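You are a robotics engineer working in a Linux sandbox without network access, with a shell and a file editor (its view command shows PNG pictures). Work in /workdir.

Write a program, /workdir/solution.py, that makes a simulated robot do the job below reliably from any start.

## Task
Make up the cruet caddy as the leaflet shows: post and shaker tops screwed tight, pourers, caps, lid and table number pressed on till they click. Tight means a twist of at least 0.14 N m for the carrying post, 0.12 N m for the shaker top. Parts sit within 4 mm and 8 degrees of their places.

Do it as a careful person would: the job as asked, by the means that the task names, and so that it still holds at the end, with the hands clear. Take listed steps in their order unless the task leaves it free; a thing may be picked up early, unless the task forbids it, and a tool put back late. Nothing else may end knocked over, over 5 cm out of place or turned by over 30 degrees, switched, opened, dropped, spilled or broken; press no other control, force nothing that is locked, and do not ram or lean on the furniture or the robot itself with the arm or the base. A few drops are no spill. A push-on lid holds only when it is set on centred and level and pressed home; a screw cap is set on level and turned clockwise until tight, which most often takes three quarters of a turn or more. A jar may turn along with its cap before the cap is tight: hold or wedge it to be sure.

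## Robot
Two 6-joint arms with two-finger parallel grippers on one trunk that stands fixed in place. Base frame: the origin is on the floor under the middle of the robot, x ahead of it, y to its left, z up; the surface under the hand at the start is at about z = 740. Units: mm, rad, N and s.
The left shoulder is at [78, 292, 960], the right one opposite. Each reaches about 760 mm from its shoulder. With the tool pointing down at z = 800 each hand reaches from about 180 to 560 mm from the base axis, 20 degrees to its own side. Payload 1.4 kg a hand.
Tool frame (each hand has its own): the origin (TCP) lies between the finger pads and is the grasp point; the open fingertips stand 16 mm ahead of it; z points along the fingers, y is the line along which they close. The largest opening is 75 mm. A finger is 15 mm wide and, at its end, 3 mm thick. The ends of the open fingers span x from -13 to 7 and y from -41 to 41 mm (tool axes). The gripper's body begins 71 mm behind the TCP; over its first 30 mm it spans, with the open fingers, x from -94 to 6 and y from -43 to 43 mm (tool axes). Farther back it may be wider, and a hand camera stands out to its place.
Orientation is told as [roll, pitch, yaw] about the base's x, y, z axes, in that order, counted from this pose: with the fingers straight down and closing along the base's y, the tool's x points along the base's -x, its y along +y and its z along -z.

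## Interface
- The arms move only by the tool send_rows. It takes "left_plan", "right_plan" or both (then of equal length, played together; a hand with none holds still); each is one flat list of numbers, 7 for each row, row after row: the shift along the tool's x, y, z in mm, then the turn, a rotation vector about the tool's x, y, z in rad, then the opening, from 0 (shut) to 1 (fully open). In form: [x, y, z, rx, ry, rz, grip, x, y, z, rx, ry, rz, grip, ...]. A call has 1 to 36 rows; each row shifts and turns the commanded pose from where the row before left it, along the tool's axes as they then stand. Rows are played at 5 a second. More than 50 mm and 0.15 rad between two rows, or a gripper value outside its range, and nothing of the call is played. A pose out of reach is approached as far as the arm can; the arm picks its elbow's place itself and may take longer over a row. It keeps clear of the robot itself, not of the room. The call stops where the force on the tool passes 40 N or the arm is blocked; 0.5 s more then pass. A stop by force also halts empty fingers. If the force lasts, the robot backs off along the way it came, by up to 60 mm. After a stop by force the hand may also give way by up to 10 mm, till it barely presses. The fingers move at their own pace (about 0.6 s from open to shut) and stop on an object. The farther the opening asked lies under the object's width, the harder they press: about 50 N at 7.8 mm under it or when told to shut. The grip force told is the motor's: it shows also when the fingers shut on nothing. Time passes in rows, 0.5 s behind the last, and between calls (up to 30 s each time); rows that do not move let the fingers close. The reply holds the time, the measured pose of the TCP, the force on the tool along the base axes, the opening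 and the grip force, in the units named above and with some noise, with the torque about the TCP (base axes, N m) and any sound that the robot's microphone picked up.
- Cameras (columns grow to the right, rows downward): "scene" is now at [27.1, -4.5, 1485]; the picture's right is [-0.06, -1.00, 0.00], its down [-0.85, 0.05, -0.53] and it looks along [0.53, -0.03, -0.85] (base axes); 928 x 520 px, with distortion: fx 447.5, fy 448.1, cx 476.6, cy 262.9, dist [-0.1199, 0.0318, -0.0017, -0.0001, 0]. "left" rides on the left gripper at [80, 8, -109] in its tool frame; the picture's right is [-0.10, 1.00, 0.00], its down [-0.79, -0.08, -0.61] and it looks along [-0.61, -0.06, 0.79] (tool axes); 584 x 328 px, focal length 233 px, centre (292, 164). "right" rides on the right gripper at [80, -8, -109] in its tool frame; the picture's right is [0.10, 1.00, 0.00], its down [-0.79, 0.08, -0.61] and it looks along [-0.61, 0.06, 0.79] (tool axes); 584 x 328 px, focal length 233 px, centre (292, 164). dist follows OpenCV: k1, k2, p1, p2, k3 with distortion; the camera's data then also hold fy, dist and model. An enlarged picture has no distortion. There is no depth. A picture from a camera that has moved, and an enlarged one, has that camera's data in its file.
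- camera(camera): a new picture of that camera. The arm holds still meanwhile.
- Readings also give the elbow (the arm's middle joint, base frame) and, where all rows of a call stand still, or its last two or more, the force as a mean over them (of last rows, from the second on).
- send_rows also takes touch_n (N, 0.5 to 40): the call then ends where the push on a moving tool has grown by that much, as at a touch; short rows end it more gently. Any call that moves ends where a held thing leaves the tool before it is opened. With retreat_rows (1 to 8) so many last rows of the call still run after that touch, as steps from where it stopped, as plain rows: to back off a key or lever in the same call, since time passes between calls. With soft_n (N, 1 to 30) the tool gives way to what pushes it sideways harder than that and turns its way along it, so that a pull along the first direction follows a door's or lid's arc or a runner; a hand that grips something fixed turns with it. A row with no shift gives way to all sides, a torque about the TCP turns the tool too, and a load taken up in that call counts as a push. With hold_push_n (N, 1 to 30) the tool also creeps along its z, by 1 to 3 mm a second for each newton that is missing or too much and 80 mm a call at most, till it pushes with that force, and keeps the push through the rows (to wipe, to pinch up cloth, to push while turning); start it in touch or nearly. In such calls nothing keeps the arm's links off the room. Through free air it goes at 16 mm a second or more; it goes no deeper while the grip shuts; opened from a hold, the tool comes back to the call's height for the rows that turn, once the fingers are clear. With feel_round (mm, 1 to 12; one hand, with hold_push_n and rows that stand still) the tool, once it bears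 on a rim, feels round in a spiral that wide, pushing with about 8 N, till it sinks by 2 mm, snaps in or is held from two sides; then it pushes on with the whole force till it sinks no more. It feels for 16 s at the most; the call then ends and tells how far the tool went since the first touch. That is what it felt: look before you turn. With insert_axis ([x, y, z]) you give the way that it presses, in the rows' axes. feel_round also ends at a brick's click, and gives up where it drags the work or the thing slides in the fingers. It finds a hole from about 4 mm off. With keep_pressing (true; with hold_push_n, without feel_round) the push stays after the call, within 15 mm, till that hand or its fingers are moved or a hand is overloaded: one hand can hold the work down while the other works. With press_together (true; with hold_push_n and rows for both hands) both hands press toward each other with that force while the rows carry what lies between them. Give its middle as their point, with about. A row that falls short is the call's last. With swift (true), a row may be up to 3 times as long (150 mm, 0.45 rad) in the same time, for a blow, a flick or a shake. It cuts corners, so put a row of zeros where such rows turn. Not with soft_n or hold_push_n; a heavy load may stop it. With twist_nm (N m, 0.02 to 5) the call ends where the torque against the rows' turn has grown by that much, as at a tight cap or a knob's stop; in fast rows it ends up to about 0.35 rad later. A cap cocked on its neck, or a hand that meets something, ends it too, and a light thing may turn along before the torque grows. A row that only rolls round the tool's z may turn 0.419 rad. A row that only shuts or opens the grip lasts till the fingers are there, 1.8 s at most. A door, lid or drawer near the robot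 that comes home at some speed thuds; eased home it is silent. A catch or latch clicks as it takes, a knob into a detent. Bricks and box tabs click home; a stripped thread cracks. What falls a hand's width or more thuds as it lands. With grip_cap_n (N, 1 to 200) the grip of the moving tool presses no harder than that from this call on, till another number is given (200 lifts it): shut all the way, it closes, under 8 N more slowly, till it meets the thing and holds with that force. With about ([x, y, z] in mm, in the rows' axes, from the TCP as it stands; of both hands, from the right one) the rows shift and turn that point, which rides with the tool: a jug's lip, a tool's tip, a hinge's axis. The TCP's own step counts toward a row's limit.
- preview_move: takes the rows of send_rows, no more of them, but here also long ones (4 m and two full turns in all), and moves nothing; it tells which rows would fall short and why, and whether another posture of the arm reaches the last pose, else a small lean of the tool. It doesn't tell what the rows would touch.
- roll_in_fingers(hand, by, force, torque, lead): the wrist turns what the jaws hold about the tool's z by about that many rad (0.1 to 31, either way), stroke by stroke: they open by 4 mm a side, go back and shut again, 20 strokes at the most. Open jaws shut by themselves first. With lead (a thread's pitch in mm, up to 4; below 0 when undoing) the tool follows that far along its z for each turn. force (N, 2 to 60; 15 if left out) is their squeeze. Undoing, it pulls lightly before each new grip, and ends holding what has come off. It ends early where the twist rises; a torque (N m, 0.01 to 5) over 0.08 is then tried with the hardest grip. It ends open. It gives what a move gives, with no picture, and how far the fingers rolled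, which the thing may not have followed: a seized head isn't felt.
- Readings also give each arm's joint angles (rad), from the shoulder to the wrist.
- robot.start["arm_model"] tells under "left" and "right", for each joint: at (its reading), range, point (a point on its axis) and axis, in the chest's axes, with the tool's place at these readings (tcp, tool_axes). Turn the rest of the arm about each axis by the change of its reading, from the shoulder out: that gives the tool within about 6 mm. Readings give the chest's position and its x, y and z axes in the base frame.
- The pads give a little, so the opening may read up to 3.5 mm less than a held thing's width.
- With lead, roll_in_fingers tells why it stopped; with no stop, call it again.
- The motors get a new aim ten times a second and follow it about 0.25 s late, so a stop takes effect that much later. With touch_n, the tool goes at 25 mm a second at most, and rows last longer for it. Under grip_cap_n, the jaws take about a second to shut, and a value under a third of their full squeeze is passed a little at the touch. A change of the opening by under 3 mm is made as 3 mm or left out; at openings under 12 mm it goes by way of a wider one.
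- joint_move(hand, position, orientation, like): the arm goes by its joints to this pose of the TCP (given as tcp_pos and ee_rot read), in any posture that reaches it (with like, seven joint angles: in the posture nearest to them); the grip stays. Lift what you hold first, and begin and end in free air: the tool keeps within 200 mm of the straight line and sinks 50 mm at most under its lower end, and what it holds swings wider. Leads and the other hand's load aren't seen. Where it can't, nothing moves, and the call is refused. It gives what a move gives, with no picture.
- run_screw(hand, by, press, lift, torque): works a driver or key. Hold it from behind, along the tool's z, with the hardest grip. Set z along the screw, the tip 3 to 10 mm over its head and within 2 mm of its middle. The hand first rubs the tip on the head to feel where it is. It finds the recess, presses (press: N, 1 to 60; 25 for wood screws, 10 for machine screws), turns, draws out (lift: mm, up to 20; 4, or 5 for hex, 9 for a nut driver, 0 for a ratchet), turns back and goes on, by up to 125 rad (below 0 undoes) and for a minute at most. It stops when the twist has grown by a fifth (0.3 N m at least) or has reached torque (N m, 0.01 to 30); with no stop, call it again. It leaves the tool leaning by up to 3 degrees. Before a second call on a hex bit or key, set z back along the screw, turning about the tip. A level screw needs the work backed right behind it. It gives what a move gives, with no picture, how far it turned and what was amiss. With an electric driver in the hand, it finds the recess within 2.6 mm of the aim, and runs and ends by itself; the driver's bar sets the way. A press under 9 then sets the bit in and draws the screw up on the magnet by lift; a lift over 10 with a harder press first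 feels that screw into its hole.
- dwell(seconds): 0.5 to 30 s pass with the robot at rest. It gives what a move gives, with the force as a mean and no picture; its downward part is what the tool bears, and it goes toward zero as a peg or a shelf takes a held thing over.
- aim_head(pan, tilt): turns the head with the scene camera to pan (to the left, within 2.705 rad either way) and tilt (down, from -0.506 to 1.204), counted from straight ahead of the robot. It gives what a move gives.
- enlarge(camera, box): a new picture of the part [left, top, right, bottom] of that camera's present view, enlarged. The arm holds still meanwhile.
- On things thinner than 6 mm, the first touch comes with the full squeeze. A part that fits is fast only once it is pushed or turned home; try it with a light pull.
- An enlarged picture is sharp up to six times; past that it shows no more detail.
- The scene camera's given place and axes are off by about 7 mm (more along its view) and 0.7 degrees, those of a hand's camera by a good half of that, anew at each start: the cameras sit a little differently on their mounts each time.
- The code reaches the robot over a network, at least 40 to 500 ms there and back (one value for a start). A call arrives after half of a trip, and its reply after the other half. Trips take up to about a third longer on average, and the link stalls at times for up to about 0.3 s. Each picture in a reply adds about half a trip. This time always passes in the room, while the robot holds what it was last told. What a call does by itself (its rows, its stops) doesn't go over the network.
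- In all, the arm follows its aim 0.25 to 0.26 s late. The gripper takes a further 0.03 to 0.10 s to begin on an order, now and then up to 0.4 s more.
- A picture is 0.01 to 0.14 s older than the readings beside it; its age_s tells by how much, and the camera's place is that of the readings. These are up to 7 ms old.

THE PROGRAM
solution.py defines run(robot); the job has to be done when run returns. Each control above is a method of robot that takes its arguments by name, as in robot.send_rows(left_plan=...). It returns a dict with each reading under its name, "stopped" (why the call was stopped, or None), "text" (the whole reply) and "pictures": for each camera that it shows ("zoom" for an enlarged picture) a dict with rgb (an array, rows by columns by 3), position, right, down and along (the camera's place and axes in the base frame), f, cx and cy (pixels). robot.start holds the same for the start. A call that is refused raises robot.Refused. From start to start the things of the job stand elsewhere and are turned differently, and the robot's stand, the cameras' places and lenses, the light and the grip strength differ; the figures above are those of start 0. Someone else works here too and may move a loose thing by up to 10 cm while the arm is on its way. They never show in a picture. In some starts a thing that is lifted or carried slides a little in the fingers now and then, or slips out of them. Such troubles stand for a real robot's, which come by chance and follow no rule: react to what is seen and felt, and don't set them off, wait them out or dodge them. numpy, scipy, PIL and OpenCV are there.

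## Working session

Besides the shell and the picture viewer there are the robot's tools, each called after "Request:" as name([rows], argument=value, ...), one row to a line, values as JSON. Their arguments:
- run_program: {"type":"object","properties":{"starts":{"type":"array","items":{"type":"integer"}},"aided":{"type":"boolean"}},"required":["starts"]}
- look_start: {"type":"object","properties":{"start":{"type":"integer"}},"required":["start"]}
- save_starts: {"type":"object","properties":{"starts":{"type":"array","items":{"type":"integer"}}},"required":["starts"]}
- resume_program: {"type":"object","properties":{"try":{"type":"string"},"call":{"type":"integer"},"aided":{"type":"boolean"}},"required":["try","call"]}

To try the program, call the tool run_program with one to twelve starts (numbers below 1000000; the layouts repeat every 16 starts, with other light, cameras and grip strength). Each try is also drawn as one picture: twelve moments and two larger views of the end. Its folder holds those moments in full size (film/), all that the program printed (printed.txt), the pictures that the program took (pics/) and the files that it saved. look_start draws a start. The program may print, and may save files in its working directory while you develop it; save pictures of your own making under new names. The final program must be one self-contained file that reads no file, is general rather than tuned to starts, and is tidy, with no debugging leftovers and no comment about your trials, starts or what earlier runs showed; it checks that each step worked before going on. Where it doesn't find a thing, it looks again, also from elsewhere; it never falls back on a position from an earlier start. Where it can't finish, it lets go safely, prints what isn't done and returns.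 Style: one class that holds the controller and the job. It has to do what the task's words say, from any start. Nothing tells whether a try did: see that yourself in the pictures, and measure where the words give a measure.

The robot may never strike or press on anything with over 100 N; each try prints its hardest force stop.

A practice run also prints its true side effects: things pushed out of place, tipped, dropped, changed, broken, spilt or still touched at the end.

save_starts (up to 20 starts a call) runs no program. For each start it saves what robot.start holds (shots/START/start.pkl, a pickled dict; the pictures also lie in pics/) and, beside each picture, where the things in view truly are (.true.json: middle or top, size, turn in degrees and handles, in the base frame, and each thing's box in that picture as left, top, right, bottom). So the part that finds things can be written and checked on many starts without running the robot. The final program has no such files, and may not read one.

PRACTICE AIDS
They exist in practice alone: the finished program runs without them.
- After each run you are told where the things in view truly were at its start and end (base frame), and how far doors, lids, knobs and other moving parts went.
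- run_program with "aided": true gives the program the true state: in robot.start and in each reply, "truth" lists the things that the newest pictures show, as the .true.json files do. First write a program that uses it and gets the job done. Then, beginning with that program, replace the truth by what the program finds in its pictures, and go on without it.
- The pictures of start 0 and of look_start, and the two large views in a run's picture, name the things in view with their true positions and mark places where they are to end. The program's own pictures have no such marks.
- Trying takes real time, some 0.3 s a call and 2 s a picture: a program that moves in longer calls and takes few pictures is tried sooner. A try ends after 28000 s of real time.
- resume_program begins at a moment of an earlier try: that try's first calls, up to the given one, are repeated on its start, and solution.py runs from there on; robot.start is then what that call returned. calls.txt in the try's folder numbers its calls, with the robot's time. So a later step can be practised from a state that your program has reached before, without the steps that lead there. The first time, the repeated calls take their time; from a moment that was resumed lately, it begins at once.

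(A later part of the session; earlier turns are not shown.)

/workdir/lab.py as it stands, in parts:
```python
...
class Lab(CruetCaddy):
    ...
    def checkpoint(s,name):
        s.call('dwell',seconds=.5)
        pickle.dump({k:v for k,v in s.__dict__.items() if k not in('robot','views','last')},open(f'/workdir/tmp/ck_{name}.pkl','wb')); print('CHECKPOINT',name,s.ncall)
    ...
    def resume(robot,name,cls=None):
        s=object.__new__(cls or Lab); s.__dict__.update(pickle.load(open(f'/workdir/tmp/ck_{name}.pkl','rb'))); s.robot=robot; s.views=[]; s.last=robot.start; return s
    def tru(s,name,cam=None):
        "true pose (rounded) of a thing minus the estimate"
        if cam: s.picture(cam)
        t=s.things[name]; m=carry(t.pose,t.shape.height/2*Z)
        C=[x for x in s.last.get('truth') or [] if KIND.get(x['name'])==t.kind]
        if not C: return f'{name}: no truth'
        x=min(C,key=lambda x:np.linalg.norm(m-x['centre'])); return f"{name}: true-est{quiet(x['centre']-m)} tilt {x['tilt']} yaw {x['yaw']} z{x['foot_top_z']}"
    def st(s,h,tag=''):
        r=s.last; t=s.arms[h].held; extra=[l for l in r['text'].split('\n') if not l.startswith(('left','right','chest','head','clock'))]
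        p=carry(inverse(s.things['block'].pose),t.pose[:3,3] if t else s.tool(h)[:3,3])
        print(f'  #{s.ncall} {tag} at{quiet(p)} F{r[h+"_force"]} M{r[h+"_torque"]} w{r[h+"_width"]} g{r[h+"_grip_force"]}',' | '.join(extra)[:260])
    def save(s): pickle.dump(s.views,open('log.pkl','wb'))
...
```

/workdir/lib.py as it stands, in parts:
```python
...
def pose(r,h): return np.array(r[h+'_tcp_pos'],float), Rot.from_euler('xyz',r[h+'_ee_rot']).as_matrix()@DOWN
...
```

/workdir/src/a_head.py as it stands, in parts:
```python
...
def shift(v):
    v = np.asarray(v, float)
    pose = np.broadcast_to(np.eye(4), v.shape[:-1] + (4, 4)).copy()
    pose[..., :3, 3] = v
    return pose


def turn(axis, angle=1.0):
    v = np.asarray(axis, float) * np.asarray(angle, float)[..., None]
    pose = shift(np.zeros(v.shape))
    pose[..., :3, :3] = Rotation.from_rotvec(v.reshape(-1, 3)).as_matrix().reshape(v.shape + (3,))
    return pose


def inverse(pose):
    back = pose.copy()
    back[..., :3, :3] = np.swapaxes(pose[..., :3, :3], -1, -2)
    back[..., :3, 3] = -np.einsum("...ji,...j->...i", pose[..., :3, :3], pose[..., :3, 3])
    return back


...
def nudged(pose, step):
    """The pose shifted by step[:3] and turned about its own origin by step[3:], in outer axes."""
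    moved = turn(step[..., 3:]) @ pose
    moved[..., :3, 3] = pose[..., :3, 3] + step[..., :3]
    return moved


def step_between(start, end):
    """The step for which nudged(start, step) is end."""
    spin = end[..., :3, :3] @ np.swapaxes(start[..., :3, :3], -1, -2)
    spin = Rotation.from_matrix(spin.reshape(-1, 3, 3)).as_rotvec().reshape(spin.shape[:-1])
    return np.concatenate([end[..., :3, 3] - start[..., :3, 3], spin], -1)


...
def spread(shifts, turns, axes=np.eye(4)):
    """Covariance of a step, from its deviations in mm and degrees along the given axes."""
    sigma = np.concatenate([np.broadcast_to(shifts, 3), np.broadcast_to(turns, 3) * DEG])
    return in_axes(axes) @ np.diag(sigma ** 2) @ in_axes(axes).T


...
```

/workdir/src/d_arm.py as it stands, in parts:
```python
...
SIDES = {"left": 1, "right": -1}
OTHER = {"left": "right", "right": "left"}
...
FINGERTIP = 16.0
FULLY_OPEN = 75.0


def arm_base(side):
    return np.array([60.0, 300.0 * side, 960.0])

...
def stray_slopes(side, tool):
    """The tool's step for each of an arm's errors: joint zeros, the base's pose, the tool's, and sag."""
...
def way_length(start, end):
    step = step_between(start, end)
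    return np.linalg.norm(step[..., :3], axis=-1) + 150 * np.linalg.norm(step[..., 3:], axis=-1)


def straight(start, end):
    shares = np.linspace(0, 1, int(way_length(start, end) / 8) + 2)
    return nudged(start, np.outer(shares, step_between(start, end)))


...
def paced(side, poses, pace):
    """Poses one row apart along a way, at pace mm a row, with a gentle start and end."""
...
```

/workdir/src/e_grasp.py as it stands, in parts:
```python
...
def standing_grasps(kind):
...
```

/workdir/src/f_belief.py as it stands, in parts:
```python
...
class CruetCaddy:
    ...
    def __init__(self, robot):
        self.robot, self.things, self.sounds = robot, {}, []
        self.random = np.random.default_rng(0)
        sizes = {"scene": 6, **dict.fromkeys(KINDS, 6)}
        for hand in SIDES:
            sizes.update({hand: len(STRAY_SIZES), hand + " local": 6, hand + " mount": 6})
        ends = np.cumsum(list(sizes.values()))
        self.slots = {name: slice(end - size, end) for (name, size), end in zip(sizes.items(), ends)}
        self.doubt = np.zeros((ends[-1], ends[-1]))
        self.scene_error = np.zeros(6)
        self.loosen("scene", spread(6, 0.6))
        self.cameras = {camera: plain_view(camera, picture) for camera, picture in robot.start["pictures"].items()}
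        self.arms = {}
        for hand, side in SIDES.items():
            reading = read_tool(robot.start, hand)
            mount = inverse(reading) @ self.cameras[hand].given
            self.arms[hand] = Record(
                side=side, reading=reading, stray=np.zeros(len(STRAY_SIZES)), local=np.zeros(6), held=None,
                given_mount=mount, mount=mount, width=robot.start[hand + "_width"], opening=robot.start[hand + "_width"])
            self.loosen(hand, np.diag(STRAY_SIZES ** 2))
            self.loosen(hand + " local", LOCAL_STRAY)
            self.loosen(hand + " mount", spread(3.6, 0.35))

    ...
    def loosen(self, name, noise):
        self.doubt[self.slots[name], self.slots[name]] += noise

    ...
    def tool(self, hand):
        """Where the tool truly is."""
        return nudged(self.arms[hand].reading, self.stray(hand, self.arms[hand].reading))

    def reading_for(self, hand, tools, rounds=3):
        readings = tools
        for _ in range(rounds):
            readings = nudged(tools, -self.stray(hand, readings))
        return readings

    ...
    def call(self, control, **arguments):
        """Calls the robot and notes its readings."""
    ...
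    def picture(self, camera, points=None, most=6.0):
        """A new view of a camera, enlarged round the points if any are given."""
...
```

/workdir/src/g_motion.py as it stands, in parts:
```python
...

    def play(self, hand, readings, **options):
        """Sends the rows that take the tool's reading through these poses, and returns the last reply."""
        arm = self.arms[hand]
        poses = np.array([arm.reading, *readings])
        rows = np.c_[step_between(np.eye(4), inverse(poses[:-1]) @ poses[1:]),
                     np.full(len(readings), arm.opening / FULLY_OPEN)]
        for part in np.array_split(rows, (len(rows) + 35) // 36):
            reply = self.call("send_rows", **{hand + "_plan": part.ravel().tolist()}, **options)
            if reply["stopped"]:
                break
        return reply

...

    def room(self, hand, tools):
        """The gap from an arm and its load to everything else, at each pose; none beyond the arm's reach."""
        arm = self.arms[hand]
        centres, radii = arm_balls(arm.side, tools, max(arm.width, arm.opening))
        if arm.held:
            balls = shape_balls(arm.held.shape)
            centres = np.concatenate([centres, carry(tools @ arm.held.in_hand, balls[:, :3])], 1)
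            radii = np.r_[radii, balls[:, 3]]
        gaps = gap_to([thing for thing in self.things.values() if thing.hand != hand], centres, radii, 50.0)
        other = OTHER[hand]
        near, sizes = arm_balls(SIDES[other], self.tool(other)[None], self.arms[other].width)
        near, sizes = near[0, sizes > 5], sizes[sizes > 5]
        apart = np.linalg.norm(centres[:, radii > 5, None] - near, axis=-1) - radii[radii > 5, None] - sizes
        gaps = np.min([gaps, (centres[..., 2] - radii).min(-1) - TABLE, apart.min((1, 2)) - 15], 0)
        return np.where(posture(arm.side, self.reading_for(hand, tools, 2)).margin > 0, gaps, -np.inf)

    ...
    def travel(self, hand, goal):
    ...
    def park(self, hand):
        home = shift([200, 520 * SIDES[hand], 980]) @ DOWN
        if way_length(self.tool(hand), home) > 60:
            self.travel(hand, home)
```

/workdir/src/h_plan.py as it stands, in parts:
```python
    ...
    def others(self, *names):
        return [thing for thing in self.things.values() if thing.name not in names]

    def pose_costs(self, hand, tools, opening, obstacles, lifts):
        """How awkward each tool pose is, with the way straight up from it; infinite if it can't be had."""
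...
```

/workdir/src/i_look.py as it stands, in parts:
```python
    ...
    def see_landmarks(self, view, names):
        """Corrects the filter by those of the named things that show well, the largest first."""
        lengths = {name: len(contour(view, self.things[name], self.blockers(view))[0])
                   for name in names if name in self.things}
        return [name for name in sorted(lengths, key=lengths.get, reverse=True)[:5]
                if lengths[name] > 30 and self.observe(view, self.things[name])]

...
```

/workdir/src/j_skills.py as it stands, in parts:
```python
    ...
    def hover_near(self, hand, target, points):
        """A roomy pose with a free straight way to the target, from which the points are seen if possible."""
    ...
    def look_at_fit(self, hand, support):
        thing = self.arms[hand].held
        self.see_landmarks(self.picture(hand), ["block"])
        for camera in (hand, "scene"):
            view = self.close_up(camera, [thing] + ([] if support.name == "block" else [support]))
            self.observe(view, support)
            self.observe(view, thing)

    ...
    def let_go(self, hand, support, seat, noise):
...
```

```bash
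cd /workdir && python3 - <<'E'
s=open('src/g_motion.py').read()
i=s.index('    def play('); j=s.index('    def room(')
s=s[:i]+'''    def play(self, hand, aims, **options):
        """Sends the rows that take the arm's aim through these poses, and returns the last reply."""
        arm = self.arms[hand]
        for part in np.array_split(np.array(aims), (len(aims) + 35) // 36):
            steps = step_between(np.eye(4), inverse(np.array([arm.aim, *part[:-1]])) @ part)
            steps /= np.max([np.linalg.norm(steps[:, :3], axis=1) / 49.9, np.linalg.norm(steps[:, 3:], axis=1) / 0.149,
                             np.ones(len(steps))], 0)[:, None]
            rows = np.c_[steps, np.full(len(part), arm.opening / FULLY_OPEN)]
            reply = self.call("send_rows", **{hand + "_plan": rows.ravel().tolist()}, **options)
            if reply["stopped"]:
                arm.aim = arm.reading
                break
            for step in steps:
                arm.aim = arm.aim @ nudged(np.eye(4), step)
            if "hold_push_n" in options:
                arm.aim = shift(np.array(reply[hand + "_force"]) / -STIFFNESS) @ arm.reading
        return reply

    def follow(self, hand, way, pace, push=0.0, **options):
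        """Moves the true tool along a way, aiming ahead by the joints' friction and down by a push in N."""
        arm = self.arms[hand]
        readings = self.reading_for(hand, way)
        readings[0] = arm.reading
        readings = np.array([arm.reading, *paced(arm.side, readings, pace)])
        joints = stray_slopes(arm.side, readings)[..., :6]
        damped = np.linalg.pinv(joints * ROW_WEIGHTS[:, None], rcond=1e-3) * ROW_WEIGHTS
        lead, aims = damped[0] @ step_between(arm.reading, arm.aim), []
        for i in range(1, len(readings)):
            lead = np.clip(lead + 5 * damped[i] @ step_between(readings[i - 1], readings[i]), -FRICTION, FRICTION)
            aims.append(shift(-push / STIFFNESS * Z) @ nudged(readings[i], joints[i] @ lead))
        reply = self.play(hand, aims, **options)
        if len(aims) > 3 and not (push or options or reply["stopped"]):
            miss = step_between(readings[-1], arm.reading)
            arm.aim = nudged(arm.aim, miss * np.clip(way_length(readings[-1], arm.reading) / 6, 0.3, 1))
        return reply

    def glide(self, hand, target, pace=14.0, **options):
        return self.follow(hand, straight(self.tool(hand), target), pace, **options)

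    def settle(self, hand, target, point=np.zeros(3), within=0.6):
        """Corrects the tool's place till a point of its frame is where the target pose wants it."""
        arm = self.arms[hand]
        for _ in range(5):
            step = step_between(self.tool(hand) @ shift(point), target @ shift(point))
            if np.linalg.norm(step[:3] * [1, 1, 0.4]) < within and np.linalg.norm(step[3:]) < DEG:
                return
            step[3:] *= np.linalg.norm(step[3:]) > 0.5 * DEG
            self.play(hand, [nudged(arm.aim @ shift(point), step) @ shift(-point)])

    def set_opening(self, hand, opening, **options):
        arm = self.arms[hand]
        arm.opening = float(np.clip(opening, 0, FULLY_OPEN))
        return self.play(hand, [arm.aim], **options)

'''+s[j:]
open('src/g_motion.py','w').write(s)
s=open('src/f_belief.py').read()
s=s.replace("side=side, reading=reading, stray","side=side, reading=reading, aim=reading, stray")
open('src/f_belief.py','w').write(s)
s=open('src/d_arm.py').read()
s=s.replace("FULLY_OPEN = 75.0\n","FULLY_OPEN = 75.0\nSTIFFNESS = 2.3\nFRICTION = np.array([0.07, 0.19, 0.21, 0.35, 0.26, 0.35]) * DEG\nROW_WEIGHTS = np.array([1, 1, 1, 150, 150, 150.0])\n")
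open('src/d_arm.py','w').write(s)
E
cat > src/k_screw.py <<'E'
    # ---- Screwing -----------------------------------------------------------------------------

    def best_arc(self, thing, hands):
        """The hand and grasp that can turn a standing part farthest in one stroke, and the stroke's ends."""
        angles = np.arange(72) * 5 * DEG
        best = Record(worth=0.0)
        for hand in hands:
            grasps, own_costs = standing_grasps(thing.kind)
            tools = (thing.pose @ turn(Z, angles))[None] @ grasps[:, None]
            costs = self.pose_costs(hand, tools, GRIPS[thing.kind][0] + 10, self.others(thing.name), (0,))
            for grasp, own_cost, row in zip(grasps, own_costs, np.tile(costs, 2)):
                for limit in (3.0, 6.0, 9.0):
                    ends = np.flatnonzero(np.diff(np.r_[0, row < limit, 0])).reshape(-1, 2)
                    for first, after in ends:
                        worth = min(after - first - 1, 40) / (4 + limit + own_cost)
                        if worth > best.worth:
                            best = Record(worth=worth, hand=hand, grasp=grasp, start=(after - 1) * 5 * DEG,
                                          end=max(first, after - 41) * 5 * DEG)
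        return best

    def circle(self, thing, grasp, start, end):
        return thing.pose @ turn(Z, np.linspace(start, end, int(abs(end - start) / 0.06) + 2)) @ grasp

E
cat > solution.py <<'E'
import sys; sys.path.insert(0,'/workdir')
from lab import *
def run(robot):
    s=Lab.resume(robot,'post'); h='right'; a=s.arms[h]; B=s.things['block']; t=a.held
    for x in s.arms.values(): x.aim=x.reading
    try:
        s.verbose=False; s.loosen('post',spread(3,2)); s.look_at_fit(h,B)
        r=s.glide(h,shift(-20*Z)@s.tool(h),3,touch_n=8); s.st(h,'touch')
        s.let_go(h,B,shift([0,8,34]),spread(.1,.1)); t=s.things['post']
        m=s.best_arc(t,SIDES); print(m.hand,np.degrees([m.start,m.end,np.arccos(-m.grasp[2,2])])); h=m.hand; a=s.arms[h]; s.park(OTHER[h])
        a.opening=40; T=s.circle(t,m.grasp,m.start,m.end)[0]; s.travel(h,s.hover_near(h,T,t.pose[None,:3,3])); s.see_landmarks(s.picture(h),['block','post']); s.glide(h,T)
        for k in range(14):
            s.see_landmarks(s.picture(h),['block','post']); s.settle(h,s.circle(t,m.grasp,m.start,m.end)[0],within=1)
            s.set_opening(h,0); o=[s.last[h+'_torque'][2]]; A=np.linspace(m.start,m.end,4)
            for a0,a1 in zip(A,A[1:]):
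                r=s.follow(h,s.circle(t,m.grasp,a0,a1),14,push=10,twist_nm=.2); o.append(r[h+'_torque'][2])
                if r['stopped']: break
            s.st(h,f'stroke {o}'); print(s.tru('post','scene'),s.tru('block')[:45])
            if r['stopped']: s.checkpoint('tight'); break
            s.set_opening(h,40); s.follow(h,s.circle(t,m.grasp,m.end,m.start),30)
    finally: s.save(); print(s.ncall,s.last['clock'])
E
```

```text
(no output)
```

Request:
resume_program(try="014_start0", call=51, aided=true)

```text
start 0: the program ran to its end; ended at 259 s after 85 calls; force stops 0; side effects: cruet post is still touched; picture: runs/017_start0/film.png
truly, at the start (base frame, mm): cruet caddy block middle [440.0, 117.0, 761.0], turned -3.0 degrees; ceramic oil cruet middle [513.0, 350.0, 796.0], turned -136.0 degrees; ceramic vinegar cruet middle [651.0, 146.0, 796.0], turned 83.0 degrees; salt shaker middle [507.0, 520.0, 771.0], turned -100.0 degrees; pepper shaker middle [668.0, 269.0, 771.0], turned -124.0 degrees; toothpick pot middle [326.0, 256.0, 774.0], turned 72.0 degrees; napkin pack middle [679.0, 76.0, 782.0], turned -168.0 degrees; tapas menu middle [675.0, -120.0, 806.0], turned -117.0 degrees; carrying post middle [557.0, -383.0, 818.0], turned -91.0 degrees; table number middle [333.0, -435.0, 752.0], turned 167.0 degrees; steel pourer middle [480.0, -51.0, 751.0], turned -61.0 degrees; pourer cap middle [489.0, -239.0, 747.0], turned 79.0 degrees; steel pourer middle [662.0, -255.0, 751.0], turned 69.0 degrees; pourer cap middle [344.0, -281.0, 747.0], turned 25.0 degrees; shaker top middle [517.0, 242.0, 749.0], turned -98.0 degrees; shaker top middle [339.0, 440.0, 749.0], turned 41.0 degrees
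truly, at the end (base frame, mm): cruet caddy block middle [439.0, 117.0, 761.0], turned -2.0 degrees; ceramic oil cruet middle [513.0, 350.0, 796.0], turned -136.0 degrees; ceramic vinegar cruet middle [651.0, 146.0, 796.0], turned 83.0 degrees; pepper shaker middle [668.0, 269.0, 771.0], turned -124.0 degrees; toothpick pot middle [326.0, 256.0, 774.0], turned 72.0 degrees; napkin pack middle [679.0, 76.0, 782.0], turned -168.0 degrees; tapas menu middle [675.0, -120.0, 806.0], turned -117.0 degrees; carrying post middle [440.0, 125.0, 844.0], turned -23.0 degrees; table number middle [333.0, -435.0, 752.0], turned 167.0 degrees; steel pourer middle [480.0, -51.0, 751.0], turned -61.0 degrees; pourer cap middle [489.0, -239.0, 747.0], turned 79.0 degrees; steel pourer middle [662.0, -255.0, 751.0], turned 69.0 degrees; pourer cap middle [344.0, -281.0, 747.0], turned 25.0 degrees; shaker top middle [517.0, 242.0, 749.0], turned -98.0 degrees; shaker top middle [339.0, 440.0, 749.0], turned 41.0 degrees; card foot middle [675.0, -120.0, 750.0], turned -117.0 degrees
  #55 touch at[ 0.6  8.6 33. ] F[-1.6, -0.2, 1.6] M[0.14, -0.16, 0.0] w26.7 g49.7 stopped in row 10 (right hand): the force on the tool changed by as much as was asked; the commanded pose now lies on the row's line, as far along as the tool got
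left [450. 250.   0.]
  #69 stroke [-0.02, 0.1, 0.07, 0.06] at[ -0.7   9.3 159.5] F[4.1, -3.6, 9.1] M[-0.17, 0.27, 0.06] w27.1 g49.7 
post: true-est[-0.3 -0.1  0. ] tilt 0 yaw 128.0 z[774.0, 922.0] block: true-est[ 0.  -0.1  6. ] tilt 0 yaw -3
  #79 stroke [0.02, 0.08, 0.09, -0.01] at[ -0.5  10.  158.8] F[1.4, -2.1, 6.7] M[-0.11, 0.07, -0.01] w26.5 g49.7 
post: true-est[-0.3 -0.1 -1. ] tilt 0 yaw -70.0 z[773.0, 921.0] block: true-est[ 0.  -0.1  6. ] tilt 0 yaw -3
  #92 stroke [0.02, 0.09, 0.06, 0.1] at[ -0.5  10.4 158.2] F[3.1, -2.4, 6.6] M[-0.15, -0.23, 0.1] w26.7 g49.7 
post: true-est[-0.3 -0.1 -2. ] tilt 0 yaw 90.0 z[772.0, 920.0] block: true-est[ 0.  -0.1  6. ] tilt 0 yaw -3
  #100 stroke [-0.07, 0.11, 0.06, 0.05] at[ -0.9   9.6 157.7] F[-6.5, 4.4, 2.1] M[0.06, -0.12, 0.05] w26.9 g49.5 
post: true-est[-0.3 -0.  -1.9] tilt 0 yaw -109.0 z[772.0, 920.0] block: true-est[ 0.  -0.1  6. ] tilt 0 yaw -2
  #108 stroke [-0.02, 0.06, 0.06, 0.08] at[ -1.    9.4 157.3] F[0.3, -1.0, 3.9] M[-0.17, -0.45, 0.08] w26.5 g50.7 
post: true-est[-0.3 -0.  -2.9] tilt 0 yaw 52.0 z[771.0, 919.0] block: true-est[ 0.  -0.1  6. ] tilt 0 yaw -2
  #116 stroke [-0.02, 0.06, 0.08, 0.06] at[ -0.9  10.1 157.9] F[5.1, -3.2, 3.2] M[-0.06, -0.24, 0.06] w26.9 g49.5 
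post: true-est[-0.3 -0.  -2.9] tilt 0 yaw -147.0 z[771.0, 919.0] block: true-est[ 0.  -0.1  6. ] tilt 0 yaw -2
  #124 stroke [-0.07, 0.09, 0.02, 0.02] at[ -1.    9.7 157.7] F[1.8, -1.1, 5.3] M[-0.22, -0.42, 0.02] w26.9 g50.1 
post: true-est[-0.3  0.  -3.9] tilt 0 yaw 15.0 z[770.0, 918.0] block: true-est[ 0.  -0.1  6. ] tilt 0 yaw -2
   #134 STOP send_rows stopped in row 9 (left hand): the torque grew by the amount asked; the commanded pose is now the measured one
  #134 stroke [0.01, -0.17] at[ -0.4   7.2 159.5] F[4.0, -1.5, 4.2] M[-0.11, -0.1, -0.17] w26.5 g50.0 stopped in row 9 (left hand): the torque grew by the amount asked; the commanded pose is now the measured one
post: true-est[-0.3  0.  -3.9] tilt 0 yaw -23.0 z[770.0, 918.0] block: true-est[-1.  -0.1  6. ] tilt 0 yaw -2
CHECKPOINT tight 136
136 258.6
```

```bash
cd /workdir && ls && wc -l src/*.py *.py
```

```text
__pycache__
bak
cal1.py
cal2.py
dev.py
feas.py
kin0.py
lab.py
lay.py
lib.py
mock.py
mont.py
pics
py
rect.py
rect2.py
rect3.py
refine.py
runs
shots
show.py
side.py
solution.py
src
start0
tmp
  100 src/a_head.py
   54 src/b_shapes.py
   46 src/b_table.py
  267 src/c_vision.py
  211 src/d_arm.py
   60 src/e_grasp.py
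  192 src/f_belief.py
  127 src/g_motion.py
   87 src/h_plan.py
   31 src/i_look.py
   87 src/j_skills.py
   23 src/k_screw.py
   39 cal1.py
   27 cal2.py
   22 dev.py
   17 feas.py
   23 kin0.py
   56 lab.py
   25 lay.py
   63 lib.py
   36 mock.py
   10 mont.py
   11 rect.py
   21 rect2.py
   26 rect3.py
   30 refine.py
   20 show.py
   23 side.py
   21 solution.py
 1755 total
```

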